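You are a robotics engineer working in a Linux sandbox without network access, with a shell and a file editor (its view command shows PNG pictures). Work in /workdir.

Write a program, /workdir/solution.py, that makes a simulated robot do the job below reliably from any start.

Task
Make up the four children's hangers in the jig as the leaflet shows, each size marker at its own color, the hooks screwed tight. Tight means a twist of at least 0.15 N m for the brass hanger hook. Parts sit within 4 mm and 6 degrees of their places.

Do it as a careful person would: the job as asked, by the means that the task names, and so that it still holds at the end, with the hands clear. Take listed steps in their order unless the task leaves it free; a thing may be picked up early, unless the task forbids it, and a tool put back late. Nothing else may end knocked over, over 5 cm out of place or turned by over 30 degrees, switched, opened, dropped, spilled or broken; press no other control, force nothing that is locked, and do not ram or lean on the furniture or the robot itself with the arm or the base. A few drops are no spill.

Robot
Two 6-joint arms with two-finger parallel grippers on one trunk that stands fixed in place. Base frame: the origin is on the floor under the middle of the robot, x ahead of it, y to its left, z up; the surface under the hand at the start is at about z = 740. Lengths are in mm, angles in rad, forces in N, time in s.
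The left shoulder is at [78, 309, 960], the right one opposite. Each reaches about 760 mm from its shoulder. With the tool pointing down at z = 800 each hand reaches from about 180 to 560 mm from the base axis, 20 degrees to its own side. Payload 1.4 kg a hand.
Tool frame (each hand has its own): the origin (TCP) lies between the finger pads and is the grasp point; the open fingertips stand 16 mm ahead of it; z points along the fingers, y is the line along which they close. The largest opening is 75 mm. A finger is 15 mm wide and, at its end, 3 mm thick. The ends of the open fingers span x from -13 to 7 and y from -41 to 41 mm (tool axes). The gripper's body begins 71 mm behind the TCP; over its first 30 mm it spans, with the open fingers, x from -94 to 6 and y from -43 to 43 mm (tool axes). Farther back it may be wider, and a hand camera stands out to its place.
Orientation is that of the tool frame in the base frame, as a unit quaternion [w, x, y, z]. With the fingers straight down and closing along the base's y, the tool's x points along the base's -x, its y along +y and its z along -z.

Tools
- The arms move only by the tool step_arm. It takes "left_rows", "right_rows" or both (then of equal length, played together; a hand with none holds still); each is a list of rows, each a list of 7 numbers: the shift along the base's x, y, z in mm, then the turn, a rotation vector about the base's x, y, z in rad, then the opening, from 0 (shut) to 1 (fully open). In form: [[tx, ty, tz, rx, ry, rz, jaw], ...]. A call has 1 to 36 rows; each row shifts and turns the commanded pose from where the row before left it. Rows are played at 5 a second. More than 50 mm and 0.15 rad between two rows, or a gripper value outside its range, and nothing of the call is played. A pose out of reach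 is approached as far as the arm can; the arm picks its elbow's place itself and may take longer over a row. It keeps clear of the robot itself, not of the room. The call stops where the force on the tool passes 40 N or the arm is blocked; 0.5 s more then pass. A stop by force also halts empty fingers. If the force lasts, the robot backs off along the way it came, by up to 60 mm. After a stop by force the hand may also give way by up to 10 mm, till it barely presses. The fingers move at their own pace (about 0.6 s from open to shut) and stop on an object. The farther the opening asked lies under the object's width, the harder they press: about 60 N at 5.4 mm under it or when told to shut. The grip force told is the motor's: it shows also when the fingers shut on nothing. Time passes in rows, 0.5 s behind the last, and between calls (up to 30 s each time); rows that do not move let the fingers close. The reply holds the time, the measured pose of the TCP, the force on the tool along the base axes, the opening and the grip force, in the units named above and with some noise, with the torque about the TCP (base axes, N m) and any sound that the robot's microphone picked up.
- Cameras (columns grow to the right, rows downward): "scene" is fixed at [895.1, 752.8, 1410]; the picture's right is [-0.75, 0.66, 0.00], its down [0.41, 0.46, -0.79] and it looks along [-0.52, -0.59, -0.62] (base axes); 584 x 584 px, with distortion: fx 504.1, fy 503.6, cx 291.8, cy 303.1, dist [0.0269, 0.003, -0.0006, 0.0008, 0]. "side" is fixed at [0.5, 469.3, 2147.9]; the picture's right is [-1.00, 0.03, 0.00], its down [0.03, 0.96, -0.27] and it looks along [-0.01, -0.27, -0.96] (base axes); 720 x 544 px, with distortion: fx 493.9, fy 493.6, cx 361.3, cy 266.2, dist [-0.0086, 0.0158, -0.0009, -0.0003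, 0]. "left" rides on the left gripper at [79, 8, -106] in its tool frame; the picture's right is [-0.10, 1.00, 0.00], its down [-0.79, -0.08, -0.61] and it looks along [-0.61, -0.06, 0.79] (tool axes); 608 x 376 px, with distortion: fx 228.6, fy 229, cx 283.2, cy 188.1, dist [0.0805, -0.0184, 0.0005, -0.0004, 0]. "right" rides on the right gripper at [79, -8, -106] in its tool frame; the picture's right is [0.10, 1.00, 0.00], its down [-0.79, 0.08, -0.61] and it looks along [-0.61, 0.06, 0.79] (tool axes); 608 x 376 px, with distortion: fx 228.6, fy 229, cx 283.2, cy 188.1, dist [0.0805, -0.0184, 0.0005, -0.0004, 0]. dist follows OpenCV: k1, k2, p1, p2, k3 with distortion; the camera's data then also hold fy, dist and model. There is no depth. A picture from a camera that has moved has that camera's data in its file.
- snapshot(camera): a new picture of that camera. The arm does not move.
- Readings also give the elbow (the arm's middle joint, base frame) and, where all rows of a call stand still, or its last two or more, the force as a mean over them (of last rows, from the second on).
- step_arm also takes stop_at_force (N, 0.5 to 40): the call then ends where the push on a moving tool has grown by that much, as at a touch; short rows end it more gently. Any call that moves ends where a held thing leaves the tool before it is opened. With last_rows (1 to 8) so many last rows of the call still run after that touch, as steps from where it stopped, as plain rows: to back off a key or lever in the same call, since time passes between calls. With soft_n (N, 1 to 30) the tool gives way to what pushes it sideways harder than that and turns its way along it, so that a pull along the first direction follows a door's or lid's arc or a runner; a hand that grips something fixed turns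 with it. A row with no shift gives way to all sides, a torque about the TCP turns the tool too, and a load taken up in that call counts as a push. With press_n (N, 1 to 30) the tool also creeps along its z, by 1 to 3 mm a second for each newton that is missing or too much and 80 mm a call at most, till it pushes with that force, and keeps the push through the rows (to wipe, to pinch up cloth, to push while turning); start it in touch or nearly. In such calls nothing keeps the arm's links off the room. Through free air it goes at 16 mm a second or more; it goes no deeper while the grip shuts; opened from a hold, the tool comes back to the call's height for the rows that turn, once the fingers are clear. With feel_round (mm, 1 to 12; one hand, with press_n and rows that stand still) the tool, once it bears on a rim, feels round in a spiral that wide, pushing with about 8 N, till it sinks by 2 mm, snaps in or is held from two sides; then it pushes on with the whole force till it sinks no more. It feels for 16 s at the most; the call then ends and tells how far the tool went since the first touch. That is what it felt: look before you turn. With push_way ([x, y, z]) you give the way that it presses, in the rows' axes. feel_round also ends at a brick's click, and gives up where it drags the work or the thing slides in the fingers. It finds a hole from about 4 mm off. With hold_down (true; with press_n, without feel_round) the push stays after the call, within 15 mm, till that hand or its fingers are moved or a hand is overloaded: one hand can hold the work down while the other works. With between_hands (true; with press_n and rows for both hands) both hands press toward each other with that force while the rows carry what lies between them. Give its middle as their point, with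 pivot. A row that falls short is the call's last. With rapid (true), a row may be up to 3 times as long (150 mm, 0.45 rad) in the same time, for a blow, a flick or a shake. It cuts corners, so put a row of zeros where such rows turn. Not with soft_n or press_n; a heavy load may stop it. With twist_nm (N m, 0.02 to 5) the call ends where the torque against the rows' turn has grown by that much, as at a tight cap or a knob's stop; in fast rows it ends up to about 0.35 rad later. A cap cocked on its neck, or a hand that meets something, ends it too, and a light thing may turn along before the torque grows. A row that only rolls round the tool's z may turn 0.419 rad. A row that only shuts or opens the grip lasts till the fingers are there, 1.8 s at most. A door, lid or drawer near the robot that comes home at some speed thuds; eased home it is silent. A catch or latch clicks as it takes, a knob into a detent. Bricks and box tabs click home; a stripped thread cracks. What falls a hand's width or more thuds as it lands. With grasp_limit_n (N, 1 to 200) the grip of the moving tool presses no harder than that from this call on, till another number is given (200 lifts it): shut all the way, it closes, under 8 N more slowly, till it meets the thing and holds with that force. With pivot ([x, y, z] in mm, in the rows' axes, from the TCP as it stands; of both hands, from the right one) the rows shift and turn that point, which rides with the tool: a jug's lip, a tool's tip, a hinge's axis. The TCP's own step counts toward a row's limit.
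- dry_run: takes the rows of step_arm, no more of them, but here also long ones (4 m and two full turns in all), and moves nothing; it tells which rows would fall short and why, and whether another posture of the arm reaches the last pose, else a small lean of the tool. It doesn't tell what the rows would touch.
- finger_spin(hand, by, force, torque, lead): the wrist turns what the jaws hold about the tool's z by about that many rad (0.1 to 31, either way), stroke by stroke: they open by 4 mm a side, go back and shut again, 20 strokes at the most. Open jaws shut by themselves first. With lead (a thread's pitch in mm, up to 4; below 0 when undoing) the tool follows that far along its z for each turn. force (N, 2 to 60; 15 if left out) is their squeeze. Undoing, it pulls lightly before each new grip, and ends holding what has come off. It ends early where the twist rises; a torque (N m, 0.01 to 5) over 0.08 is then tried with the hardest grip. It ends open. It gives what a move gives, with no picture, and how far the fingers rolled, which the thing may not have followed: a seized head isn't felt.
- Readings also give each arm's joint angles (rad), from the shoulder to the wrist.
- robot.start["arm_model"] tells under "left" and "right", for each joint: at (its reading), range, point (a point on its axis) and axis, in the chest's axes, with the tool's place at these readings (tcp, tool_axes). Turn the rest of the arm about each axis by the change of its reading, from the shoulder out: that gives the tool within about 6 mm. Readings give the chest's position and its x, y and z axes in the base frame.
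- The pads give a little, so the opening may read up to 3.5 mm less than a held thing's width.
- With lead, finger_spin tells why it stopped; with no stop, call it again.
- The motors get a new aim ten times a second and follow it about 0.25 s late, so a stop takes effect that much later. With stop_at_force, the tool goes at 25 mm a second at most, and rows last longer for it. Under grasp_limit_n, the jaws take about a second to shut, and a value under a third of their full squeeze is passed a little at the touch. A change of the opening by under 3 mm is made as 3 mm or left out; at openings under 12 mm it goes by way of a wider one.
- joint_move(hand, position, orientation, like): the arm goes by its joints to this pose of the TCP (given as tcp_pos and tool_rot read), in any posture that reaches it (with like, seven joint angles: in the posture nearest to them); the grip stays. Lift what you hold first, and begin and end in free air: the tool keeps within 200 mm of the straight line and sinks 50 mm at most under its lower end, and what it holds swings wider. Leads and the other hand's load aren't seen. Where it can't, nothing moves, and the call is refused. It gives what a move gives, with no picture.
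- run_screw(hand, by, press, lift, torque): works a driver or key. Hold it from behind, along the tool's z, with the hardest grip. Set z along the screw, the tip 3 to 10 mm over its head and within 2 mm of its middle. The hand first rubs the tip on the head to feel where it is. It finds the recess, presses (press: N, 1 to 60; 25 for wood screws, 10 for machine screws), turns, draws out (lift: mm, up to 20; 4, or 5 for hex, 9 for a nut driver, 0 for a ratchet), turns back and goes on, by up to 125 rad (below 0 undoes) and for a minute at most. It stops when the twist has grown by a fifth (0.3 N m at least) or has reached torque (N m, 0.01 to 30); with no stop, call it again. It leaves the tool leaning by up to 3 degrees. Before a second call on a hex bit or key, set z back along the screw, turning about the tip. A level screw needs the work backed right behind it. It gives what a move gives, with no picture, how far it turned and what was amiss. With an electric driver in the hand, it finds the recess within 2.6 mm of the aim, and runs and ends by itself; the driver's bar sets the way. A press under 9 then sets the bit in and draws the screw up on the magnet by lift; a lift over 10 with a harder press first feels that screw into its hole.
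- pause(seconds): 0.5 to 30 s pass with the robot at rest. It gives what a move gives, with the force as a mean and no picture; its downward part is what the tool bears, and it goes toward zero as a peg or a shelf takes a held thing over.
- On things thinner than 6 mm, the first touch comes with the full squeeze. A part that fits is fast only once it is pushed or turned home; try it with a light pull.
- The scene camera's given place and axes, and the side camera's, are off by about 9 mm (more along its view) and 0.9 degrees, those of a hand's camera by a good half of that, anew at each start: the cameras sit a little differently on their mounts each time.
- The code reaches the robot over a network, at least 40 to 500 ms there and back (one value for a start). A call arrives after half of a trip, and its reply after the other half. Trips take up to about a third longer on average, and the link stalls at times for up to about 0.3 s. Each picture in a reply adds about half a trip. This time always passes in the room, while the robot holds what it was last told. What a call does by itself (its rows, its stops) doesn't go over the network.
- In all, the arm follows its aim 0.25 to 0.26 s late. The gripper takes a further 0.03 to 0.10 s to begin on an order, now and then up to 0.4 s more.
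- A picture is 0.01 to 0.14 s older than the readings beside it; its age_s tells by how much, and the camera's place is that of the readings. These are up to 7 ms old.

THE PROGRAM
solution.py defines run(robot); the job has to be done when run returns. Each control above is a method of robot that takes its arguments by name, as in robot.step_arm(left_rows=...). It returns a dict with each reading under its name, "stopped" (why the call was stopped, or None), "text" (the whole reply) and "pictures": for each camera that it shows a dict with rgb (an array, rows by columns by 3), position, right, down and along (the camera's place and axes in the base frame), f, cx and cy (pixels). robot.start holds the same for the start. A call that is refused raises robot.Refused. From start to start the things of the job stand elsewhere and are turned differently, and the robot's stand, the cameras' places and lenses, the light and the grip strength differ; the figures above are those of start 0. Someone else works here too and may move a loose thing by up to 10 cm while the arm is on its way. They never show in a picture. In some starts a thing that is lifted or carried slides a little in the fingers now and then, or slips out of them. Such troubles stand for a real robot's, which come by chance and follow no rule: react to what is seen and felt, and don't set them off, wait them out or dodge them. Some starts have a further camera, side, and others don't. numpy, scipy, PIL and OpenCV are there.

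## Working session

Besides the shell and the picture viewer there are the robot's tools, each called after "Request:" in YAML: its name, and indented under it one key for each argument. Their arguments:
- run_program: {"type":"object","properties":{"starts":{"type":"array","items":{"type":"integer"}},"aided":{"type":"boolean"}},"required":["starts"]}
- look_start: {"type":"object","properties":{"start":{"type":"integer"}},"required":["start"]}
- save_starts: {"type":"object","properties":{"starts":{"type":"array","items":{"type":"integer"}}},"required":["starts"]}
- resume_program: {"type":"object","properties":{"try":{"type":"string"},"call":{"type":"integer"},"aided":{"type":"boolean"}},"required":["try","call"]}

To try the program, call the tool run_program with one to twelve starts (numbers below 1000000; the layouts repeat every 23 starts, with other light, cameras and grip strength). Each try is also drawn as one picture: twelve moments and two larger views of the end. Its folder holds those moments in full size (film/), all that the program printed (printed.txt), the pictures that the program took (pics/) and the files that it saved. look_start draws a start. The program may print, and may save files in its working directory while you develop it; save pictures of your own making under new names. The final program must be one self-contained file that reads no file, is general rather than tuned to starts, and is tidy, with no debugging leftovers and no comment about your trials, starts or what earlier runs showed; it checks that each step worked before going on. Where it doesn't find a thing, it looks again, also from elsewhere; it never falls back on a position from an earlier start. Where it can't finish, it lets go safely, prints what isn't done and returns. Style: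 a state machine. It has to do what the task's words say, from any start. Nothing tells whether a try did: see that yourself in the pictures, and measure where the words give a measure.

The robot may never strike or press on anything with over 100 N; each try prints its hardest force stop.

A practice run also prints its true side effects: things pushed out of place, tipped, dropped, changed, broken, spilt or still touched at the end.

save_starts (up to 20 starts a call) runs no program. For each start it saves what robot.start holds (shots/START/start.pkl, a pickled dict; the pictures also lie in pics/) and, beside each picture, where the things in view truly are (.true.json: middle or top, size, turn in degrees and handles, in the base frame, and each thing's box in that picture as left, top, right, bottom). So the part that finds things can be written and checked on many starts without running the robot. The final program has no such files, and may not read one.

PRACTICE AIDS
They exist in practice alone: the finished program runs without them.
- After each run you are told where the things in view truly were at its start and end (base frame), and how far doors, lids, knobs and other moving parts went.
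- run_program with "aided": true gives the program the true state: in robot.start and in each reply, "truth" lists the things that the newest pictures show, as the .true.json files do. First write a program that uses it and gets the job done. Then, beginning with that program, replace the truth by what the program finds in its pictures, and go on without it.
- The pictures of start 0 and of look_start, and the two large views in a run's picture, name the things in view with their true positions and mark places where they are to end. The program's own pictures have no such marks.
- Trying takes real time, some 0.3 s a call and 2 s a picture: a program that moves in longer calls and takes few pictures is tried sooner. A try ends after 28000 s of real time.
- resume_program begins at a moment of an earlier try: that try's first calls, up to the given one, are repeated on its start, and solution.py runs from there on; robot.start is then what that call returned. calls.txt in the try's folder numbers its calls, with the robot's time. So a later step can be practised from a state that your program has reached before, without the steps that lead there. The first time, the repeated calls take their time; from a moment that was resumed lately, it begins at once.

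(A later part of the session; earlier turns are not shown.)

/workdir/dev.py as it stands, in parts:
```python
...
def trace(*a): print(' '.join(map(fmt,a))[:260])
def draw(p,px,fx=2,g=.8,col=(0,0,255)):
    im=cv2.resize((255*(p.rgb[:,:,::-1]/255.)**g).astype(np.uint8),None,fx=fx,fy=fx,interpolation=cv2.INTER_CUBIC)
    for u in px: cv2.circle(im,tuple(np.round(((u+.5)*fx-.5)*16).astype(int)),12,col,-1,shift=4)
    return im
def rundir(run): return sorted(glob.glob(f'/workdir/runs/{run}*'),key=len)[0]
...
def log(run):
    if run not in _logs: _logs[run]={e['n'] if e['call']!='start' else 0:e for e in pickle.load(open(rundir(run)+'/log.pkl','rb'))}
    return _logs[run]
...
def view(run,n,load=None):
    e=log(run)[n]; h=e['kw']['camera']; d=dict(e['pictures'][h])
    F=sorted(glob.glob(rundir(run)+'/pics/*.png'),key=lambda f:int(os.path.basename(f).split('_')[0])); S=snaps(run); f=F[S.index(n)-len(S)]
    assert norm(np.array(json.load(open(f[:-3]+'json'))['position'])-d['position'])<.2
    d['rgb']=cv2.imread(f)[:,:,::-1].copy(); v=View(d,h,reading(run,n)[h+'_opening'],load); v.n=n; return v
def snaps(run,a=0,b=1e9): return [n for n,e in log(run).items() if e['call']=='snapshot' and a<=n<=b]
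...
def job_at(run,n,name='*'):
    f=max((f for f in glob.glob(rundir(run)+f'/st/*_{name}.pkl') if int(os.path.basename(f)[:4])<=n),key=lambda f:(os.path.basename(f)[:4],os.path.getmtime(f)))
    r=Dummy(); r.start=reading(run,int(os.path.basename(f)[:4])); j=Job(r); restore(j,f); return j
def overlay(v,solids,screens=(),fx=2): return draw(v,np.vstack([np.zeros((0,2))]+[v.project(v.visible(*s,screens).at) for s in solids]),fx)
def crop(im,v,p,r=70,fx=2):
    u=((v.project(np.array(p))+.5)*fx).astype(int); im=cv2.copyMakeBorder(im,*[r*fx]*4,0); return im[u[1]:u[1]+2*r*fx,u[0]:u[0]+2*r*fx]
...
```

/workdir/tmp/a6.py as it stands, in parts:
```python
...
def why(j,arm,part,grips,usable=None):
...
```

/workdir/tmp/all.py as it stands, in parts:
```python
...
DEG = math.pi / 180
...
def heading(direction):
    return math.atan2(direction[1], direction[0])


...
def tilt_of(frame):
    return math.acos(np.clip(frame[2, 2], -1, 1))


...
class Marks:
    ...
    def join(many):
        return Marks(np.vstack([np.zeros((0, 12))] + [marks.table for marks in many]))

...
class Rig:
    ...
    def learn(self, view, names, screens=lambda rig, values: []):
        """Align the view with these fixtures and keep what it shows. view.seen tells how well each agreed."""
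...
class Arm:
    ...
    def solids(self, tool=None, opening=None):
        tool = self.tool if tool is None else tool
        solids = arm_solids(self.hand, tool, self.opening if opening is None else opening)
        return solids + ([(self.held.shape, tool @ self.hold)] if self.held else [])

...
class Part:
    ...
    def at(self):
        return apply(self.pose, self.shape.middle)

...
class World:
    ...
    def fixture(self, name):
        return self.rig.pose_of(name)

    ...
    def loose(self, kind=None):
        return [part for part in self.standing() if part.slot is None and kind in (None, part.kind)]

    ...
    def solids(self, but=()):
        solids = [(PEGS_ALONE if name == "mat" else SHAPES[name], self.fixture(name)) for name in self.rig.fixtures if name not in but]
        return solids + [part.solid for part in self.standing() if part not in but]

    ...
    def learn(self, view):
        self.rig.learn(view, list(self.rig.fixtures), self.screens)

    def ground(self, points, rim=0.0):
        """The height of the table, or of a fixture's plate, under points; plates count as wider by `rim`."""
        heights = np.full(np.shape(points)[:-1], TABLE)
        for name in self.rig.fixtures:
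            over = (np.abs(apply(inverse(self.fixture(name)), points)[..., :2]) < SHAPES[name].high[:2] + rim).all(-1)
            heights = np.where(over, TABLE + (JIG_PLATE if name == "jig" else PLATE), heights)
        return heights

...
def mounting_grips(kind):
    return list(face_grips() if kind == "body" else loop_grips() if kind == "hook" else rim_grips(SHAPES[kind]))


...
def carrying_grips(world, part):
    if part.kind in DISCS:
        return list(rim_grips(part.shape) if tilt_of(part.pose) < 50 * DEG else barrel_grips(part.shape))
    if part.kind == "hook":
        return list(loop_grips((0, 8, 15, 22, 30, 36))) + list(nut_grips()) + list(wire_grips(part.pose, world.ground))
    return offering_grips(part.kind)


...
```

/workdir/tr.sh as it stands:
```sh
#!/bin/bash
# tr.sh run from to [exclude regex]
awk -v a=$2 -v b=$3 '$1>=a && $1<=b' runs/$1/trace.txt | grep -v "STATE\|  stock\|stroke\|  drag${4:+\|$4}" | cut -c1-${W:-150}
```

```bash
cd /workdir; for f in runs/02[12]*/trace.txt; do awk -v f=$f '{l[NR]=$0} END{for(i=1;i<=NR;i++) if (l[i] ~ /  down/) {s=l[i]; gsub(/[\[\]]/," ",s); split(s,a," "); if (a[3]*a[3]+a[4]*a[4]>9 || a[8]>6) {print f; for(k=i-3;k<=i+4;k++) if (l[k] !~ /STATE|merits/) print substr(l[k],1,130)}}}' $f; done; grep -h "  hop" runs/02[12]*/trace.txt | tr -d '[]' | awk 'NF==11{ if ($6-$5>1.5 && $6>3.5) print $5, $6, $11}' | sort -n | awk '{printf "%s/%s/%s ", $1,$2,$3}'; grep -n "HOLE\|hole" src/c_models.py
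```

```text
runs/022_start1/trace.txt
 650   hanger 3 0.75 0.72 moved [ 0.2 -0. 0. ] off [-0.3 0.6 0.3 -0.5 -0.1 0.3]
 657   hop [0 0] 2.94 4.04 [-0.7 0.1] [ 2.8 -2.5 8.1]
 663   hop [2. 0.] 1.13 3.52 [-1.4 1.1] [ 1.5 -0.5 3.4]
 664   down [-3.7 1.1 -7.4] [ 0.1 0.9 25.4]
 670   on stud blue 0.03 [-0.1 -0.1 3. ]
 670   hanger 3 0.61 0.37 moved [ 0.3 -0.8 -0. ] off [ 0. -0.2 0.3 0.1 0. 0.3]
 670   on stud blue 0.02 [0. 0. 0.8]
runs/022_start14/trace.txt
 305   hanger 0 0.70 None moved [ 0. -0.1 -0. ] off [-0.5 0.3 0.4 -0.1 -0.4 0.1]
 312   hop [0 0] 2.11 3.60 [ 0.3 -0.2] [-2.4 -0.7 2.2]
 320   hop [2. 0.] 2.09 3.66 [-1.2 -1.3] [1. 0.4 5.7]
 321   down [ -4.6 -1.5 -16.3] [-0.7 -0.2 27.7]
 327   on stud ring 0.15 [ 0.3 -0.1 4.5]
 327   hanger 0 0.60 0.11 moved [ 0.1 -0.4 -0.1] off [-0.4 -0.1 0.3 0.2 -0.3 0.1]
 327   on stud ring 0.14 [0.2 0.1 4.8]
runs/022_start15/trace.txt
 409   hop [1. 1.7] -0.14 -0.14 [ 4.7 -1.1] [-0.6 0.5 4.2]
 414   hop [-1. -1.7] 0.29 0.29 [6. 2.4] [-1.5 -0.7 4.7]
 422   hop [-1. 1.7] 2.36 4.73 [ 1.3 -1.4] [-1.2 0.3 2.1]
 423   down [ 11.1 0.3 -21.7] [-9.9 -1.1 23. ]
 429   on stud ring 0.12 [ 0.1 -0.1 3.2]
 429   hanger 0 0.27 0.04 moved [1. 0.4 2. ] off [ 0.4 -0.4 0.2 0.1 0. -0. ]
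 429   on stud ring 0.12 [ 0.1 -0.1 3.2]
runs/022_start15/trace.txt
 527   hanger 0 0.66 None moved [ 0.1 -0.1 0. ] off [ 0.4 -0.5 0.3 0. 0. -0. ]
 534   hop [0 0] 3.43 6.52 [ 0.1 -0.5] [-0.3 0.8 0.8]
 535 SOUND heard: thud, thud
 535   down [ -0.5 0. -28.1] [1.3 0.2 9.4]
 541   on stud ring 0.64 [-1.4 0.5 3.7]
 541   hanger 0 0.44 0.54 moved [-1.1 -0.6 1.2] off [-0.9 -0.6 1.4 1. 1.4 -0.5]
 541   on stud ring 0.67 [0.2 0.2 3.2]
runs/022_start5/trace.txt
 568   hanger 1 0.80 0.69 moved [0.2 0.1 0. ] off [-0. 0.2 -0.4 -0.3 -0.1 -0.4]
 574   hop [0 0] -0.91 -0.91 [-0.2 0.7] [ 2.6 -1.2 15. ]
 582   hop [2. 0.] 2.93 5.62 [-2.9 1.3] [-0.1 -0.5 1.1]
 583   down [ -2.6 1.5 -20.9] [ 3.8 -1.9 7.9]
 589   on stud yellow 0.87 [-0. 1.1 0.1]
 589   hanger 1 0.68 0.63 moved [-0.2 0.4 0. ] off [-0.1 0.7 -0.4 -0.8 0. -0.3]
 589   on stud yellow 0.91 [0.1 0.8 0.1]
0.13/3.7/12.2 0.25/4.9/11.8 0.30/5.6/9.9 1.13/3.52/3.4 1.21/5.42/0. 1.22/3.59/0.4 1.29/5.61/1.8 1.45/5.56/0.8 1.47/5.56/0.8 1.49/4.76/0.7 1.51/4.71/1.1 1.54/5.84/0.7 1.54/5.90/0.6 1.63/5.42/-0.4 1.66/5.84/0.3 1.67/5.12/0.6 1.78/4.99/1.5 1.79/4.38/0.3 1.80/4.87/0.3 1.95/4.75/1.3 1.96/5.16/0.2 1.96/5.74/1. 2.04/5.40/0.7 2.04/5.52/-0.2 2.06/4.68/1.3 2.09/3.66/5.7 2.12/6.24/0.8 2.17/5.83/0.8 2.28/5.71/1. 2.29/6.42/-0.2 2.34/5.82/1.5 2.35/5.54/0.9 2.35/5.63/0.8 2.36/4.73/2.1 2.36/6.14/0.1 2.40/5.78/1.2 2.44/5.35/1. 2.45/6.19/-0.4 2.48/5.37/0.5 2.49/5.68/0.9 2.50/6.29/0.5 2.56/5.25/0.7 2.58/5.49/0.8 2.61/4.91/0.6 2.63/5.32/-0.1 2.63/6.93/0.2 2.65/5.94/0.9 2.67/4.85/0.1 2.67/6.07/0.7 2.67/6.46/0.2 2.68/5.68/-0.5 2.70/5.68/0.8 2.70/5.69/1. 2.75/5.42/0.9 2.75/6.21/0.2 2.82/6.39/0.8 2.83/5.52/1.1 2.84/7.17/1.6 2.85/5.74/1.1 2.85/5.75/0.6 2.86/5.82/1.1 2.89/4.78/0.1 2.89/5.61/0.7 2.89/6.49/0.4 2.89/6.52/0.6 2.90/5.60/-0.1 2.93/5.62/1.1 2.93/5.81/0.6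 2.96/5.55/0. 2.96/6.66/1.3 2.98/5.66/0.7 2.99/6.09/0.5 3.01/6.02/-0.1 3.01/6.21/1.1 3.02/7.38/0.1 3.03/5.32/0.1 3.03/6.24/-0.1 3.05/6.43/1.3 3.10/5.82/0.8 3.10/6.47/-0.1 3.12/6.90/0.8 3.12/6.92/-0.1 3.16/6.58/0.8 3.18/6.68/0.3 3.19/7.28/0.9 3.20/5.10/0.3 3.21/5.81/1.4 3.21/6.91/0.9 3.26/6.46/0.2 3.27/6.26/1.5 3.28/6.65/0.3 3.30/5.60/0. 3.30/6.60/0.1 3.35/5.75/-0.4 3.38/6.07/0.4 3.40/5.78/1.2 3.40/6.09/0.9 3.41/6.01/-0.1 3.43/5.84/-0.3 3.43/6.52/0.8 3.44/6.24/-0.4 3.46/6.65/0.2 3.47/5.1/0.6 3.51/6.90/0.6 3.52/7.03/0.8 3.54/5.13/0.5 3.55/6.74/0.4 3.58/6.27/0.5 3.61/6.73/-0.2 3.65/6.56/1.7 3.67/6.07/0.5 3.68/5.65/1.2 3.77/5.96/1. 3.78/6.17/-0.5 3.81/6.73/0.5 3.84/6.90/1.8 3.88/6.65/0. 3.90/6.61/0. 3.91/6.39/0.7 3.95/7.17/1.8 3.97/6.46/0.9 3.98/6.90/-0.7 4.06/6.97/1.2 4.14/6.40/0.1 4.18/6.78/1.2 4.19/7.19/0.2 4.19/7.29/0.9 4.20/7.29/0.1 4.24/7.05/0.7 4.27/6.86/0.8 4.36/6.76/1.1 4.39/8.02/0.5 4.43/6.74/-0.1 4.51/7.52/0.2 4.58/7.12/0.5 4.60/6.90/-0.2 4.76/8.48/0. 5.03/7.03/0.5 5.21/7.67/0.3 5.42/7.29/1.1 74:    holes = [Marks.circle(3.55, side * height / 2, tint, 12, -1) for side in (-1, 1)]
75:    return Shape([lathe([(radius, -height / 2), (radius, height / 2)], tint, 3, 32)], holes)
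```

```bash
cd /workdir; cat src/c_models.py
```

```text
# ======================================================================================
# The gripper and the things of the job
# ======================================================================================

def camera_mount(position, axes):
    u, _, vt = np.linalg.svd(np.array(axes))
    return pose(position, u @ vt)


MOUNT = {"left": camera_mount((79.54, 8.17, -107.31), [[-.09751, -.78698, -.60922], [.99523, -.0772, -.05957], [-.00015, -.61213, .79076]]),
         "right": camera_mount((80.28, -8.55, -107.18), [[.09732, -.78711, -.60909], [.99525, .07708, .05941], [.00019, -.61198, .79087]])}
WIDEST = 75.0
FINGERTIP = 16.0
HOVER = 40.0

COLOURS = ("pink", "yellow", "green", "blue")
DISCS = ("ring",) + COLOURS
COUNTS = {"body": 4, "ring": 4, **dict.fromkeys(COLOURS, 1), "hook": 4}
# Hues are log(red / green) and log(blue / green), against the table's.
HUES = {"body": (0.22, -0.35), "ring": (0.52, -0.22), "pink": (0.45, 0.17), "yellow": (0.17, -0.9),
        "green": (-0.55, -0.35), "blue": (-0.45, 0.45), "hook": (0.14, -0.58)}
GROUND_HUES = np.float32([(0, 0), (-0.22, -0.05)])
LOOKS_AS_LARGE_AS = {"body": 5000, "ring": 900, **dict.fromkeys(COLOURS, 400), "hook": 650}
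SLOTS = (-99.0, -33.0, 33.0, 99.0)
RACK_SLOTS = (-60.0, -20.0, 20.0, 60.0)
PEGS = [(x, y) for x in (0.0, 70.0) for y in SLOTS]
PLATE = 8.0
JIG_PLATE, JIG_TOP, WALLS = 15.7, 62.0, 24.0
BODY_TOP, STUD_TOP, BODY_WIDTH = 62.0, 94.0, 11.0
RING_RADIUS, RING_HEIGHT = 18.0, 9.0
MARKER_RADIUS, MARKER_HEIGHT = 10.5, 16.0
NUT_RADIUS, NUT_HEIGHT, WIRE, LOOP_RADIUS, LOOP_CENTRE = 7.0, 16.0, 3.9, 19.9, 57.6


def finger_shape(side):
    """Cross-sections are (z, front x, back x, inner y, outer y)."""
    sections = [(16, 3.75, -4.5, 0.2, 2.2), (12, 7.5, -8.7, 0.2, 2.65), (7.2, 4.9, -11.4, -0.3, 4.4),
                (-28, 7.9, -44.5, 1.6, 11.8), (-50.6, 4.7, -65.3, 3.5, 25.4)]
    rings = [[(x, y * side, z) for x in (front, back) for y in (inner, outer)] for z, front, back, inner, outer in sections]
    return Shape([Piece(a + b, "dark", 1.0 if a is rings[0] else 2.0) for a, b in zip(rings, rings[1:])])


def jig_shape(strip):
    """The strip with the colour patches lies on the -y side; without it the jig looks the same both ways round."""
    pieces = [box(-139.7, 139.7, -69.4, 69.4, 0, 15, "dark", 5)]
    drawn, patches = [], [Marks.rectangle(-135.2, 135.2, -67.15, -46.7, 15, "light", 5)]
    for x in SLOTS:
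        for side in (-1, 1):
            a, b = sorted((x + side * 7.8, x + side * 11.9))
            pieces.append(box(a, b, -42, 42, 15, 61, "wall", 6))
            drawn.append(Marks.rectangle(a, b, -42, 42, 61, "any", 6))
            patches.append(Marks.line((x + side * 27.1, -62, 15), (x + side * 27.1, -52, 15), EX * side, "dark", 2.5))
    return Shape(pieces, drawn + patches * strip)


def rack_shape():
    return Shape([box(-141.7, 141.7, -85, 85, 0, 6.3, "mat", 5)] + [box(-30, 30, y - 11, y + 11, 6.3, 45, None) for y in RACK_SLOTS])


def mat_shape():
    peg = lathe([(2.15, 6.5), (2.15, 16)], "wood", sides=8).corners
    return Shape([box(-105.1, 105.1, -135.2, 135.2, 0, 6.5, "mat", 5)] + [Piece(peg + (x, y, 0), "wood", 2) for x, y in PEGS])


def body_shape():
    half = [(0, 34.6), (0, 60.6), (22, 60.6), (128.8, 14), (128.8, 3.5), (119.8, 0)]
    halves = [slab([(side * x, z) for x, z in half], 10.3, "wood") for side in (-1, 1)]
    return Shape(halves + [lathe([(3, 60.6), (3, STUD_TOP)], None, sides=12)])


def disc_shape(radius, height, tint):
    holes = [Marks.circle(3.55, side * height / 2, tint, 12, -1) for side in (-1, 1)]
    return Shape([lathe([(radius, -height / 2), (radius, height / 2)], tint, 3, 32)], holes)


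def loop_point(angle):
    return np.array([LOOP_RADIUS * math.cos(angle), 0, LOOP_CENTRE + LOOP_RADIUS * math.sin(angle)])


def hook_shape():
    """The nut's foot is at the origin, the loop stands in the x-z plane and is open toward +x."""
    knots = [(0, 0, NUT_HEIGHT), (0, 0, 20.6), (0, 0, 25.2), (-1.35, 0, 31.7)] + [loop_point(a) for a in np.linspace(215, -34, 12) * DEG]
    path = np.array(splev(np.linspace(0, 1, 64), splprep(np.array(knots).T, s=0)[0])).T
    return Shape([lathe([(NUT_RADIUS, 0), (NUT_RADIUS, NUT_HEIGHT)], "brass", 2, 16), Wire(path, WIRE, "brass")])


def solid_finger(side):
    sections = [(16, 4, -5, 3), (11, 7.5, -10, 3.2), (0, 7.5, -19, 6.2), (-28, 8, -45, 12), (-52, 8, -66, 26), (-71, 8, -66, 26)]
    rings = [[(x, y * side, z) for x in (front, back) for y in (0, outer)] for z, front, back, outer in sections]
    return Shape([Piece(a + b, None) for a, b in zip(rings, rings[1:])])


def solid_hand(hand):
    """The gripper's body, the wrist, and the camera on its bracket."""
    camera = apply(MOUNT[hand], box(-23, 23, -23, 23, -24, 3, None).corners)
    wrist = lathe([(40, -240), (40, -101)], None, 12, 10).corners + (-44, 0, 0)
    return Shape([box(-94, 8, -45, 45, -101, -62, None), Piece(wrist, None), Piece(camera, None), box(-10, 80, -20, 20, -145, -115, None)])


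def hand_solids(hand, tool, opening):
    return [(SOLID_FINGERS[side], tool @ pose(EY * side * opening / 2)) for side in (-1, 1)] + [(SOLID_HANDS[hand], tool)]


def arm_solids(hand, tool, opening):
    """The hand in the room, with the link behind it, whose motor stands far out."""
    wrist = apply(tool, WRIST_IN_TOOL)
    out = level(heading(wrist - arm_base(hand)))
    along, across = unit(out * (tool[:3, 2] @ out) + EZ * tool[2, 2]), np.array([-out[1], out[0], 0.0])
    return hand_solids(hand, tool, opening) + [(SOLID_WRIST, pose(wrist, np.array([along, across, np.cross(along, across)]).T))]


def meets_robot(tool):
    """Whether a hand at this pose comes too near the robot's own stand or the foot of an arm."""
    if tool[0, 3] > 370:
        return False
    x, y, z = apply(tool, HAND_HULL).T
    return bool((((x < 166) & (z < 868) & (np.abs(y) < 470)) | ((np.hypot(x - 60, np.abs(y) - 300) < 78) & (z < 1080))).any())


SOLID_FINGERS = {side: solid_finger(side) for side in (-1, 1)}
SOLID_HANDS = {hand: solid_hand(hand) for hand in HANDS}
SOLID_WRIST = Shape([lathe([(33, -30), (33, 80)], None, 14, 8), box(-112, -30, -44, 44, -36, 36, None, 14)])
HAND_HULL = np.vstack([apply(frame, shape.points) for shape, frame in hand_solids("left", np.eye(4), WIDEST)])[::3]
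FINGERS = {side: finger_shape(side) for side in (-1, 1)}
PALM = Shape([box(-94, 10, -62, 62, -101, -50, "dark")])
PEGS_ALONE = Shape(mat_shape().pieces[1:])
STRIP = Shape([box(-138, 138, -69, -45, 13, 17, None)])
PLAIN_JIG = jig_shape(False)
SHAPES = {"jig": jig_shape(True), "rack": rack_shape(), "mat": mat_shape(), "body": body_shape(), "hook": hook_shape(),
          "ring": disc_shape(RING_RADIUS, RING_HEIGHT + 0.2, "cedar"),
          **{colour: disc_shape(MARKER_RADIUS - 0.1, MARKER_HEIGHT + 0.2, colour) for colour in COLOURS}}
```

```bash
cd /workdir; cat tmp/a6.py | head -30; python3 -c "
from dev import *
run='022_start1'
for n in range(586,596):
    e=log(run)[n]; print(n,e['call'],np.round(e.get('left_tcp_pos',0),1),np.round(e.get('left_ft_force',0),1),e.get('left_opening'),e.get('stopped'), np.round(np.sum(e['kw']['left_rows'],0)[:3],1) if 'left_rows' in e['kw'] else [(t['centre'],t['tilt']) for t in e.get('truth',[]) if 'blue' in t['name']])
j=job_at(run,586); print(j.world.fixture('mat')[:3,3],heading(j.world.fixture('mat')[:3,0])/DEG, j.world.ground(np.array([364.7,2.9,0])))
ims=[draw(view(run,n),[],1.5) for n in (588,596)]
cv2.imwrite('tmp/o.png',np.hstack(ims))
"
```

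```text
from dev import *
def why(j,arm,part,grips,usable=None):
    w=j.world; F=part.pose; ob=w.keep_out+w.solids([part]); C=collections.Counter()
    for g in grips:
        T=F@g.local
        if T[2,2]>-.6: C['not down']+=1; continue
        if strain(arm,T)==np.inf: C['reach']+=1; continue
        if arm.room(shifted(T,way_in(T)*HOVER))<arm.margin: C['hover']+=1; continue
        fingers=hand_solids(arm.hand,T,(g.opening+g.width)/2)[:2]
        if w.headroom(hand_solids(arm.hand,T,g.opening)+fingers)<.3: C['ground']+=1; continue
        if crowding(arm,T,g.opening,ob,g.width)==np.inf:
            who=[('keep' if k<len(w.keep_out) else k) for k,o in enumerate(ob) if crowding(arm,T,g.opening,[o],g.width)==np.inf]
            names=['keep']*len(w.keep_out)+list(w.rig.fixtures)+[p.kind for p in w.standing() if p is not part]
            C['crowd '+','.join(sorted(set(names[k] if k!='keep' else k for k in who)))]+=1; continue
        if usable and not usable(g): C['unusable']+=1; continue
        C['ok']+=1
    return dict(C)
if __name__=='__main__':
  j=job_at('021_start1',399,'fetch'); w=j.world; part=j.part
  print(part.at,tilt_of(part.pose)/DEG,part.pose[:3,2],apply(inverse(w.fixture('mat')),part.at),[ (s.low,s.high) for s,_ in w.keep_out])
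  print([(p.kind,p.at) for p in w.loose()])
  print(why(j,j.right,part,carrying_grips(w,part)))
  print(free_spots(w,part))
586 step_arm [401.   99.6 918. ] [ 0.1 -0.8 -1. ] 19.2 None [ 0.1  0.1 25. ]
587 step_arm [372.7  21.8 791.4] [-1.1  1.3  0.6] 19.2 None [ -27.8  -78.4 -127.1]
588 snapshot 0 0 None None [([378.0, 16.0, 785.0], 1)]
589 step_arm [372.5  21.7 761.2] [-0.7  0.7  1.5] 18.6 None [ -0.6   0.4 -30.8]
590 step_arm [373.3  21.5 761.4] [ 1.1 -1.2 -0.2] 18.6 None [ 1. -1.  2.]
591 step_arm [373.9  20.1 764.1] [ 0.2  1.  -1.1] 18.6 None [ 0.2 -0.8  1.8]
592 step_arm [373.5  20.9 763.2] [ 0.7 -2.5 -1. ] 18.6 None [-0.4  0.6 -0.9]
593 step_arm [377.1  18.4 760.3] [-1.2  0.4  5.1] 18.6 None [-0. -0. -8.]
594 step_arm [374.4  21.1 779.5] [-0.3  0.4 -1.8] 18.6 None [ 0.   0.1 25. ]
595 step_arm [374.3  20.9 794.7] [ 0.1 -0.3 -1.2] 18.6 None [ 0.  0. 15.]
[ 484.8 -166.4  740. ] -2.5629764467418656 740.0
```

View /workdir/tmp/o.png

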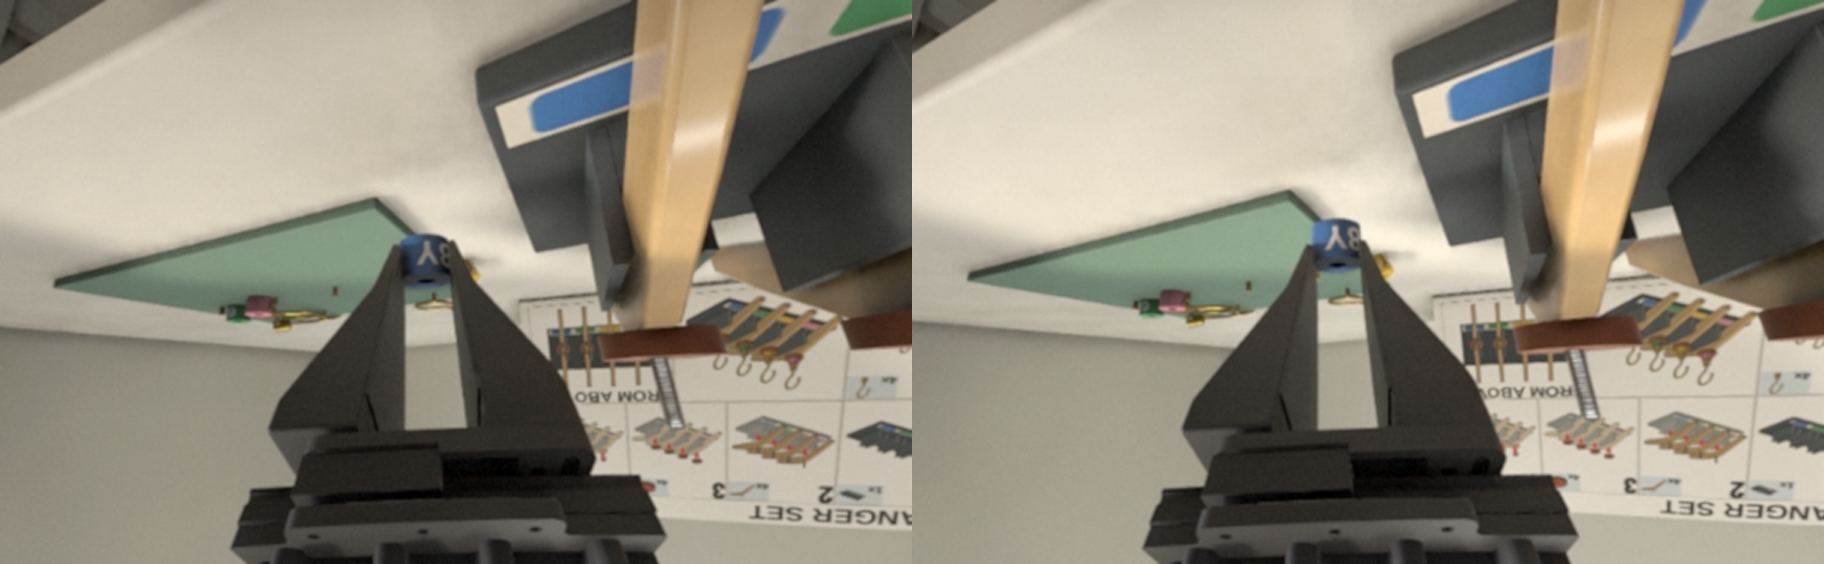

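```bash
cd /workdir; cat > tmp/c4.py <<'E'
exec(open('tmp/a6.py').read().split("if __name__")[0])
j=job_at('022_start12',430,'fetch'); w=j.world; part=j.part
print([(p.kind,p.at.round(),round(tilt_of(p.pose)/DEG)) for p in w.loose()], w.keep_out[0][0].high)
print(why(j,j.left,part,mounting_grips(part.kind)))
print(why(j,j.right,part,carrying_grips(w,part)))
E
python3 -c "exec(open('tmp/c4.py').read())"; for s in 3 4 5 6 10 11 13 16; do echo "== $s $(grep END runs/022_start$s/trace.txt)"; grep "SETBACK\|SOUND" runs/022_start$s/trace.txt | cut -c1-120; done; grep -h "lift test" runs/022*/trace.txt | awk '{printf "%s/%s/%s ", $4,$5,$6}'
```

```text
[('pink', array([ 504., -123.,  756.]), 0), ('yellow', array([443.,  74., 756.]), 0), ('green', array([ 462., -138.,  756.]), 0), ('blue', array([474., -23., 756.]), 0), ('hook', array([521., -90., 786.]), 0), ('hook', array([ 519., -156.,  787.]), 0), ('hook', array([592.,  16., 748.]), 88), ('hook', array([613.,  75., 745.]), 95)] [ 900.  -390.2  600. ]
{'reach': 460, 'ground': 10, 'crowd hook': 10}
{'crowd hook': 268, 'ground': 28, 'reach': 184}
== 3 1640 END 2689 cpu 104
1441 SETBACK the hook's thread does not take (start_hook)
== 4 1464 END 2564 cpu 96
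== 5 1484 END 3003 cpu 106
== 6 1624 END 2765 cpu 108
1013 SETBACK the hook slipped out of the fingers (set_down descend line follow send check_load)
== 10 1516 END 2727 cpu 106
 722 SETBACK the hook slipped out of the fingers (set_down descend settle follow send check_load)
1097 SETBACK the hook is not where it was (pick look_again)
1112 SETBACK the hook is not where it was (pick look_again)
1294 SETBACK the hook is not where it was (pick look_again)
== 11 1378 END 2816 cpu 104
1196 SETBACK the hook is not where it was (pick look_again)
== 13 1648 END 3197 cpu 132
  75 SETBACK the jig is not where it was (draw_jig)
1308 SETBACK the hook's thread does not take (start_hook)
== 16 1462 END 3025 cpu 114
7.65/9.51/4.67 9.45/13.17/7.58 8.23/4.69/13.68 8.11/9.78/4.38 9.26/9.22/14.15 10.05/5.04/21.50 8.86/11.03/13.79 8.13/13.67/15.43 7.94/4.01/10.54 7.83/3.31/8.40 7.83/2.38/8.80 9.82/4.52/9.20 7.65/3.83/4.91 10.46/3.55/11.08 9.48/5.61/12.99 9.05/9.84/12.18 9.20/6.11/5.65 9.46/4.78/10.73 9.00/7.64/5.35 8.88/3.60/10.71 9.71/7.99/3.36 8.75/9.49/6.94 9.52/9.61/4.45 9.22/9.85/5.43 7.57/7.74/5.63 10.57/18.23/7.07 9.58/13.95/5.92 8.63/14.64/6.53 10.01/12.70/3.42 8.43/11.39/4.71 7.95/4.16/3.25 9.31/12.65/8.63 8.61/9.07/3.68 8.95/13.83/4.77 8.95/5.96/3.94 8.01/6.95/4.05 9.09/5.76/3.09 7.80/9.52/7.94 8.75/8.94/7.56 10.59/12.05/3.55 9.00/13.89/4.82 7.94/7.29/3.89 7.62/3.13/6.03 9.78/5.53/10.19 9.42/7.55/4.07 8.41/4.87/5.68 8.97/4.99/13.63 6.59/8.31/9.03 11.28/8.49/11.76 8.20/2.85/6.07 7.91/3.16/11.77 10.15/6.72/10.83 9.13/6.96/9.22 10.25/4.00/10.73 9.27/9.86/2.64 10.02/14.27/8.74 9.40/2.87/8.85 8.82/3.39/11.91 10.84/2.34/10.01 9.22/10.33/1.66 8.36/7.94/2.94 9.25/10.57/3.48 8.83/9.47/2.60 8.26/12.40/8.35 9.40/8.06/6.21 9.03/11.06/3.61 9.79/13.63/2.90 8.84/11.24/3.23 8.91/7.59/3.23 7.07/6.17/2.79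 9.43/11.89/8.44 9.50/13.52/4.89 6.99/8.83/3.49 9.33/11.59/3.49 8.91/8.85/2.74 8.76/15.81/8.67 9.52/12.84/7.18 9.80/12.14/3.90 9.66/11.30/2.10 7.56/6.88/4.18 8.38/11.91/3.00 8.27/8.85/2.07 8.98/10.12/7.30 9.65/4.35/11.73 9.14/5.24/13.54 8.75/5.10/7.25 8.12/5.10/5.28 9.37/4.68/8.13 10.49/12.04/3.73 9.73/10.52/4.86 7.40/6.55/11.38 9.11/3.44/5.69 9.55/6.98/8.32 8.26/3.84/7.11 8.65/8.08/8.31 9.21/9.58/11.04 9.16/5.31/6.89 8.05/3.33/5.85 9.66/6.81/3.29 9.05/5.79/3.15 9.56/5.55/3.16 8.37/4.19/3.12 9.71/5.00/3.36 7.33/5.40/5.96 9.50/3.76/6.48 8.76/3.26/6.99 10.25/12.86/10.45 7.97/7.20/5.57 9.15/2.84/11.96 9.82/4.67/16.34 10.54/3.65/16.52 9.23/12.93/10.83 10.58/17.72/12.72 9.83/16.68/9.41 8.87/5.93/5.21 9.00/8.71/12.18 8.58/9.01/14.16 9.66/3.04/17.95 8.88/15.12/5.84 10.26/10.17/3.49 9.54/3.61/14.55 
```

```bash
cd /workdir; cat > tmp/c5.py <<'E'
from dev import *
import re
for s in (3,4,5,6,10,11,13,16):
    run=f'022_start{s}'; L=log(run); out=''
    for line in open(rundir(run)+'/trace.txt'):
        n=int(line.split()[0]) if line.split()[0].isdigit() else 0
        if '== hook' in line: out+='\n%d %d:'%(s,n)
        if 'lift test' in line:
            a,b=snaps(run,0,n)[-2:]
            def zs(k): return {(t['name'],round(t['centre'][0]/25),round(t['centre'][1]/25)):t['centre'][2] for t in L[k]['truth'] if 'marker' in t['name']}
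            A=[t for t in L[a]['truth'] if 'marker' in t['name']]; B={t['name']:t for t in L[b]['truth'] if 'marker' in t['name']}
            up=max([B[t['name']]['centre'][2]-t['centre'][2] for t in A if t['name'] in B],default=-9)
            x=line.split(); out+=' [%.0f %.2f]'%(up,float(x[4])/float(x[5]))
        if 'SETBACK' in line: out+=' SB'
    print(re.sub(r'\n[\d ]+:( SB)*(?=\n)','',out),end='')
E
python3 -c "exec(open('tmp/c5.py').read())"
```

```text
3 747: [0 3.73] [0 1.63] [9 0.32]
3 912: [8 0.28]
3 1065: [10 0.23]
3 1211: [0 6.22] [0 2.70] [0 3.04] [0 3.64] [0 1.49] [0 1.30] [0 3.06] [0 4.70] [0 3.48] [0 2.35] [0 2.21] [0 1.41] [0 2.76] [0 2.53] [0 3.32] [0 3.23] [0 1.82] [0 1.79] [0 3.11] [0 5.38] [0 1.65] [0 3.97] SB
3 1459: [0 4.28] [0 1.39] [9 0.37]
4 749: [9 0.39]
4 934: [8 0.70] [8 0.97] [9 0.58]
4 1104: [0 3.23] [0 2.16] [7 0.58]
4 1275: [8 0.60] [9 0.84] [7 0.54]
5 742: [8 0.97] [8 0.87] [9 0.77] [8 0.57]
5 921: [0 2.07] [0 1.84] [0 1.76] [0 1.34] [0 1.49] [6 0.91] [9 0.58]
5 1120: [8 0.47]
5 1302: [0 1.23] [0 1.29] [9 0.24]
6 814: [9 0.29]
6 1034: [9 0.22]
6 1218: [0 1.19] [0 1.39] [0 1.77] [0 1.14] [9 0.72] [8 0.64] [8 0.17]
6 1421: [0 2.59] [0 2.91] [9 0.25]
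10 738: [0 2.04] [0 1.74] [8 0.34]
10 914: [0 2.23] [8 0.65] [10 0.23]
10 1120: [8 0.80] [8 0.89] [7 0.38]
10 1334: [7 0.39]
11 734: [7 0.27]
11 874: [9 0.49]
11 1029: [6 0.78] [10 0.32]
11 1203: [9 0.43] SB
13 739: [9 0.81] [9 1.08] [9 0.45]
13 928: [0 1.43] [8 0.34]
13 1080: [0 2.38] [0 1.37] [0 2.16] [0 1.81] [0 1.37] [0 2.58] [0 2.36] [0 2.24] [0 3.71] [0 2.42] [0 1.28] [0 1.47] [0 2.46] [0 2.90] [0 1.51] [0 1.72] [0 1.86] [0 1.20] [0 1.18] [0 3.39] [0 2.88] [0 1.87] SB
13 1332: [7 0.52]
13 1469: [9 0.54]
16 738: [0 1.86] [8 0.86] [8 0.37]
16 912: [6 0.92] [12 0.72] [8 0.47]
16 1117: [6 0.27]
16 1261: [10 0.62] [9 0.75] [10 0.37]
```

```bash
cd /workdir; W=170 ./tr.sh 022_start3 1211 1345 "merits\|lift" | cut -c1-150 | head -32; W=170 ./tr.sh 022_start13 1080 1190 "merits\|lift" | head -24; cat > tmp/c6.py <<'E'
from dev import *
for run,a,b in (('022_start3',1225,1300),('022_start13',1090,1160)):
  for n in snaps(run,a,b)[::2]:
    print(n,[(t['name'][:5],np.round(t['centre']).astype(int).tolist(),t['tilt']) for t in log(run)[n]['truth'] if 'hook' in t['name']])
E
python3 -c "exec(open('tmp/c6.py').read())" | cut -c1-150 | sed -n '1p;3p;12p;14p'
```

```text
1211   found hook 0.86 [ 611.6 -219.7 744. ] 95
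1211 == hook 1 2
1215 pick right hook [ 611.4 -219.9 744.1] 95 3.20 [ 0.2 0.1 -1. ] 22.00
1218   again hook 0.90 [ 0.3 -0.2 0.1] {mat:0.84}
1226   grasp hook [ 0.6 -0.1 -0. ] 13.00 [ 0.5 -1.1 1. ]
1228   load hook 13.00 ((0.89 [ 0.6 -0.3 -0.1 -0. 0.3 -0. ]) (0.98 [ 2.6 -0.1 -2.9 0.1 0.7 0.7])) 2
1228 hand over [421.7 -61.5 851.2] [ 0.3 0.9 -0.4] [-0.1 -0.7 -0.7]
1232   load hook 13.00 ((0.72 [-0.1 0.1 0. -0. -0.2 0.3]) (0.84 [ 1.8 0.3 -2.6 -0.8 0.3 1.2])) 2
1232   other hand 0.43 [0. 7.8 1.4]
1235   grasp hook [ 0.1 0.4 -0.6] 2.50 [ 1.4 -0.3 0. ]
1239   other hand 0.43 [-1.7 -5.4 -1.7]
1239   from the side 0.35 [ 0.8 1.6 -3.4 -2.7 0.3 -1.9]
1242   load hook 2.50 ((0.65 [-1.6 1. -0.1 -1.3 0. -0. ]) (0.56 [ 2.1 -1.4 -4.6 1.1 5.3 -2.5])) 2
1242   hanger 1 0.68 0.75 moved [-0.7 -0.3 -0. ] off [ 0.4 -0.7 0.6 0.2 -0. 0.1]
1248   hop [0 0] 3.84 [-2.1 -0.5 -3.8] [2. 0.6 1.2]
1255   hop [2. 0.] 4.01 [-2. -1.2 -4. ] [ 1.3 -0.5 0.1]
1264   hop [-2. 0.] 4.68 [ 2.3 1.9 -4.7] [-1.7 0.3 -0.4]
1273   hop [1. 1.7] 4.09 [-0.2 -2.2 -4.1] [0.2 0.7 0.4]
1279   hop [-1. -1.7] 4.49 [ 0.1 2.9 -4.5] [ 0.4 -0.1 0.8]
1288   hop [-1. 1.7] 3.04 [ 2.5 -1.1 -3. ] [ 0. -0.2 0.2]
1297   hop [ 1. -1.7] 4.67 [-2.8 1.4 -4.7] [ 0.2 -0.1 -0.2]
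1308 seen jig ({jig:0.66 rack:0.95 mat:0.89} {jig:0.69 rack:0.92 mat:0.90} {jig:0.81 mat:1.00}) [-0. 0. 0. 0. 0. -0.]
1314   hanger 1 0.85 0.91 moved [-0.8 -0. -0.2] off [-0.5 -0.8 0.3 0.4 -0.2 0.1]
1316   load hook 2.50 ((0.58 [-0.1 -0.4 -0.1 0. 0.1 -0.3]) (0.63 [ 1.6 -0.6 -3.4 0.4 1.9 -1. ])) 2
1316   hanger 1 0.75 0.75 moved [0.2 0.1 0. ] off [-0.3 -0.7 0.4 0.5 -0.3 0.3]
1322   hop [0 0] 4.56 [-0.6 -0.7 -4.6] [-2.8 -0.1 -0.7]
1331   hop [2. 0.] 5.09 [-3.9 -0.5 -5.1] [1.8 0. 0.1]
1337   hop [-2. 0.] 4.73 [ 1.4 1. -4.7] [0.2 0.2 0. ]
1080   on stud hook 0.68 [-0.4 -0.5 -0.8]
1080   hanger 2 0.68 0.40 moved [-0.7 -0. -0.1] off [ 0.4 -0.2 0.8 0.2 0.3 -0.6]
1080   on stud hook 0.69 [-0. -0.1 -0.7]
1080 == hook 1 1
1085 pick right hook [570.9 -23.5 748.1] 103 3.60 [ 0.3 0.4 -0.9] 27.00
1088   again hook 0.80 [0.1 0.1 0.1] {jig:0.26 mat:0.90}
1096   grasp hook [ 0.3 0.2 -0.1] 12.70 [2.2 0.9 0.4]
1098   load hook 12.70 ((1.00 [-1.1 -0. 0.2 -0.1 -0.6 -0. ]) (1.00 [-0.3 -0.1 -1.2 -0.2 -0.4 -0.1])) 2
1098 hand over [407.2 -61.5 851.2] [ 0.3 0.9 -0.4] [-0.1 -0.9 -0.5]
1102   load hook 12.70 ((0.82 [-0.1 0. -0. 0. 0. 0.1]) (0.83 [ 0.2 0.1 -0.6 -0.2 0.1 0.4])) 2
1102   other hand 0.37 [-2.6 -7.1 3.5]
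1105   grasp hook [ 0.5 -0.1 0.4] 2.80 [-2.2 0.1 0.3]
1109   other hand 0.42 [ 0.6 -5. -0.7]
1109   from the side 0.75 [ 2.2 0.2 -2.2 -0.2 -0.3 0.5]
1112   load hook 2.80 ((0.35 [ 0.4 -0.1 0. 0.3 0.4 0.1]) (0.36 [ 1.2 -0.2 0.9 0.3 4.4 0. ])) 6
1112   hanger 1 0.60 0.58 moved [ 0.5 -0.4 0.1] off [-0.7 0.5 0.9 -0.4 -0.1 0. ]
1117   hop [0 0] 0.07 [-0.9 0.2 -0.1] [ 1.9 -0.9 12.2]
1124   hop [2. 0.] 0.17 [-3.3 2.4 -0.2] [ 0.5 0.5 13.2]
1133   hop [-2. 0.] 0.23 [ 1.8 -1.7 -0.2] [ 2.1 0. 12.3]
1141   hop [1. 1.7] -0.03 [-2.7 -1.4 0. ] [ 2.3 0.1 12.9]
1147   hop [-1. -1.7] 3.98 [ 3. 1.4 -4. ] [-0.3 -0.2 0.5]
1156   hop [-1. 1.7] -0.13 [-1.2 -2.2 0.1] [ 2. -0.7 12.3]
1165   hop [ 1. -1.7] -0.01 [-0.5 3.3 -0. ] [ 0.5 -1.2 12.3]
1176 seen jig ({jig:0.50 rack:0.98 mat:0.61} {jig:0.48 mat:0.97} {jig:0.63 rack:0.99 mat:0.63}) [-0. -0. 0. 0. 0. -0.]
1228 [('brass', [462, 123, 883], 0), ('brass', [464, 189, 883], 0), ('brass', [468, 321, 883], 0)]
1249 [('brass', [462, 123, 883], 0), ('brass', [464, 189, 883], 0), ('brass', [468, 321, 883], 0)]
1118 [('brass', [480, 328, 883], 0), ('brass', [390, 235, 890], 1), ('brass', [432, 282, 883], 0)]
1134 [('brass', [480, 328, 883], 0), ('brass', [392, 234, 890], 1), ('brass', [432, 282, 883], 0)]
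```

```bash
cd /workdir; cat > tmp/c7.py <<'E'
from dev import *
import re
R={0:[],1:[]}
for s in (3,4,5,6,10,11,13,16):
    run=f'022_start{s}'; L=log(run); was=0
    for line in open(rundir(run)+'/trace.txt'):
        n=int(line.split()[0]) if line.split()[0].isdigit() else 0
        if '== hook' in line: was=0
        if '  hop' in line: hop=line.replace('[',' ').replace(']',' ').split()
        if 'lift test' in line:
            a,b=snaps(run,0,n)[-2:]
            A=[t for t in L[a]['truth'] if 'marker' in t['name']]; B={t['name']:t for t in L[b]['truth'] if 'marker' in t['name']}
            up=max([B[t['name']]['centre'][2]-t['centre'][2] for t in A if t['name'] in B],default=-9)
            if not was: R[int(up>3)].append((round(float(hop[4]),1),round(float(hop[-1]))))
            was=up>3
for k in R: print(k,' '.join('%s/%s'%x for x in sorted(R[k])))
E
python3 -c "exec(open('tmp/c7.py').read())"; W=190 ./tr.sh 022_start10 690 738 "merits\|lift"; W=190 ./tr.sh 022_start6 985 1034 "merits\|lift"
```

```text
0 -0.7/13 -0.5/13 -0.5/14 -0.3/14 -0.3/16 -0.2/14 -0.2/15 -0.1/12 -0.1/16 -0.0/12 -0.0/13 0.1/11 0.1/12 0.2/12 0.2/13 0.3/10 0.4/16 0.6/10 0.6/11 0.7/6 0.8/12 0.9/10 1.1/8 1.1/9 1.2/7 1.2/9 1.3/7 1.4/8 1.5/9 1.6/9 1.6/9 1.7/9 1.8/12 1.9/8 2.1/8 2.7/6 2.7/9 2.9/6 3.0/0 3.3/0 3.4/0 3.4/1 3.6/0 3.8/0 3.8/0 3.8/1 4.0/0 4.0/0 4.0/0 4.1/0 4.2/0 4.2/1 4.3/0 4.3/1 4.5/1 4.6/-1 4.6/0 4.6/1 4.7/0 4.7/0 4.7/0 4.7/0 4.7/0 4.9/0 5.1/0 5.6/-1 5.8/0 5.9/0
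1 -1.4/17 -0.0/12 0.2/9 0.4/9 0.5/12 0.6/10 0.7/12 0.8/8 1.0/9 1.0/9 1.1/8 1.2/12 1.5/6 1.6/3 1.6/7 1.6/8 1.8/7 2.0/8 2.1/6 2.1/7 2.1/10 2.3/7 2.4/6 2.4/7 2.4/8 2.4/8 2.7/8 2.7/9 3.0/6 3.1/5 3.3/8 3.7/6
 693   hop [0 0] 2.06 4.68 [-0.3 0.6] [-0.8 -0.1 1.3]
 694   down [ -0.1 1.1 -21.7] [-0.7 0.6 1.8]
 700   on stud blue 0.76 [ 1.1 1.3 -0.4]
 700   hanger 3 0.75 0.60 moved [0.9 0.1 0.2] off [ 0.6 0.4 0.2 -0.4 0.1 0.3]
 700   on stud blue 0.76 [ 0.5 0.7 -0.7]
 700 == hook 0 1
 704 pick left hook [597.5 59.5 743.8] 96 10.40 [ 0.2 -0.4 -0.9] 19.00
 707   again hook 0.76 [-0.1 0. -0. ] {mat:0.85}
 717   grasp hook [-0.3 1.2 -2.5] 4.30 [0.3 0.4 7.4]
 718 set down hook [389.5 -6.2 764.1] [-0.1 -0.5 -0.9] 95
 722 SETBACK the hook slipped out of the fingers (set_down descend settle follow send check_load)
 731 seen jig ({jig:0.52 mat:0.68} {jig:0.55 rack:0.96 mat:0.90} {jig:0.61 rack:0.54 mat:0.91}) [0. 0. 0. 0. 0. 0.]
 738   found hook 0.85 [401.9 -25.4 752.2] 95
 738 == hook 0 2
 990 == hook 2 2
 994   found hook 0.76 [ 615.6 -125.9 744.3] 95
 994   found hook 0.46 [ 542.4 -137. 751.3] 96
 994 == hook 2 3
 998 pick right hook [ 615.9 -125.5 744.1] 95 10.50 [ 0.5 0.1 -0.9] 19.00
1001   again hook 0.75 [ 0.2 -0.1 0.1] {mat:0.69}
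1010   grasp hook [-1.5 -0.1 -1.8] 3.50 [1.8 0.7 5.6]
1011 set down hook [460.4 1. 764. ] [ 0.4 -0.3 -0.9] 95
1013   stopped right stopped in row 5 (right hand): the held thing left the tool; the commanded pose is now the measured one
1013 SETBACK the hook slipped out of the fingers (set_down descend line follow send check_load)
1022 seen jig ({jig:0.66 rack:0.93 mat:0.76} {jig:0.59 rack:1.00 mat:0.97} {jig:0.81}) [0. 0. 0. 0. 0. 0.]
1034   found hook 0.66 [431.3 -13.7 752.3] 95
1034   found hook 0.58 [ 542.3 -136.9 753.2] 95
1034 == hook 2 4
```

```bash
cd /workdir; W=150 ./tr.sh 022_start10 1080 1125 "merits\|lift\|hanger\|on stud"; W=150 ./tr.sh 022_start10 1286 1312 "merits\|lift\|hanger\|on stud"; W=150 ./tr.sh 022_start11 1186 1215 "merits\|lift\|hanger\|on stud"; cat > tmp/c8.py <<'E'
from dev import *
ims=[]
for run,n in (('022_start10',1097),('022_start10',1294),('022_start11',1196)):
    j=job_at(run,n,'recover'); v=view(run,n); j.world.learn(v); p=j.part
    ims.append(np.vstack([crop(draw(v,[],4),v,p.at,60,4),crop(overlay(v,[p.solid],j.world.solids([p]),4),v,p.at,60,4)]))
cv2.imwrite('tmp/o.png',np.hstack(ims))
E
python3 -c "exec(open('tmp/c8.py').read())"
```

```text
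1080    twist (0.00 0.02 0.20 0.21 0.21 0.22 0.31 0.32) 0.05
1089 == hook 2 1
1094 pick right hook [694.2 -49.9 743.5] 95 11.40 [ 0.6 0.2 -0.7] 19.00
1097   again hook 0.12 [-0.9 -2.2 -0. ] {}
1097 SETBACK the hook is not where it was (pick look_again)
1105 seen jig ({jig:0.51 rack:0.98 mat:0.89} {jig:0.46 rack:0.89 mat:0.91} {jig:0.58 mat:0.81}) [-0. -0. 0. 0. 0. -0.]
1105 == hook 2 2
1110 pick right hook [694.1 -50. 743.9] 96 11.40 [ 0.6 0.2 -0.7] 19.00
1112   again hook 0.16 [-1.2 -2.9 -0. ] {}
1112 SETBACK the hook is not where it was (pick look_again)
1120 seen jig ({jig:0.51 rack:0.96 mat:0.91} {jig:0.62 rack:0.57 mat:0.89} {jig:0.58 mat:0.68}) [ 0. 0. 0. 0. 0. -0.]
1120 == hook 2 3
1124 pick right hook [ 504.7 -136.5 753.2] 95 0.00 [-0.1 -0.1 -1. ] 27.00
1286 == hook 3 1
1291 pick right hook [693.3 -50.5 744.2] 96 11.40 [ 0.6 0.2 -0.7] 19.00
1294   again hook 0.32 [-0.8 -3.2 -0.3] {}
1294 SETBACK the hook is not where it was (pick look_again)
1302 seen jig ({jig:0.54 rack:0.98 mat:0.88} {jig:0.62 rack:0.49 mat:0.95} {jig:0.57 mat:0.76}) [ 0. 0. 0. 0. 0. -0.]
1302 == hook 3 2
1307 pick right hook [693.6 -51. 743.9] 96 12.10 [ 0.5 0.4 -0.7] 19.00
1309   again hook 0.75 [-1.2 0.8 0.2] {rack:1.00}
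1188 == hook 1 1
1193 pick right hook [ 553. -257.9 752.9] 96 0.00 [ 0. 0.1 -1. ] 27.00
1196   again hook 0.28 [ 0.1 -0. -0.1] {jig:0.64 mat:0.94}
1196 SETBACK the hook is not where it was (pick look_again)
1203 seen jig ({jig:0.70} {jig:0.69 rack:1.00 mat:0.90} {jig:0.59 rack:0.93 mat:0.88}) [ 0. -0. 0. 0. 0. 0.]
1203 == hook 1 2
1207 pick right hook [ 552.9 -257.7 752.7] 94 0.00 [ 0. 0.1 -1. ] 27.00
1209   again hook 0.37 [-0.5 -0.1 0.1] {jig:0.56 mat:0.93}
```

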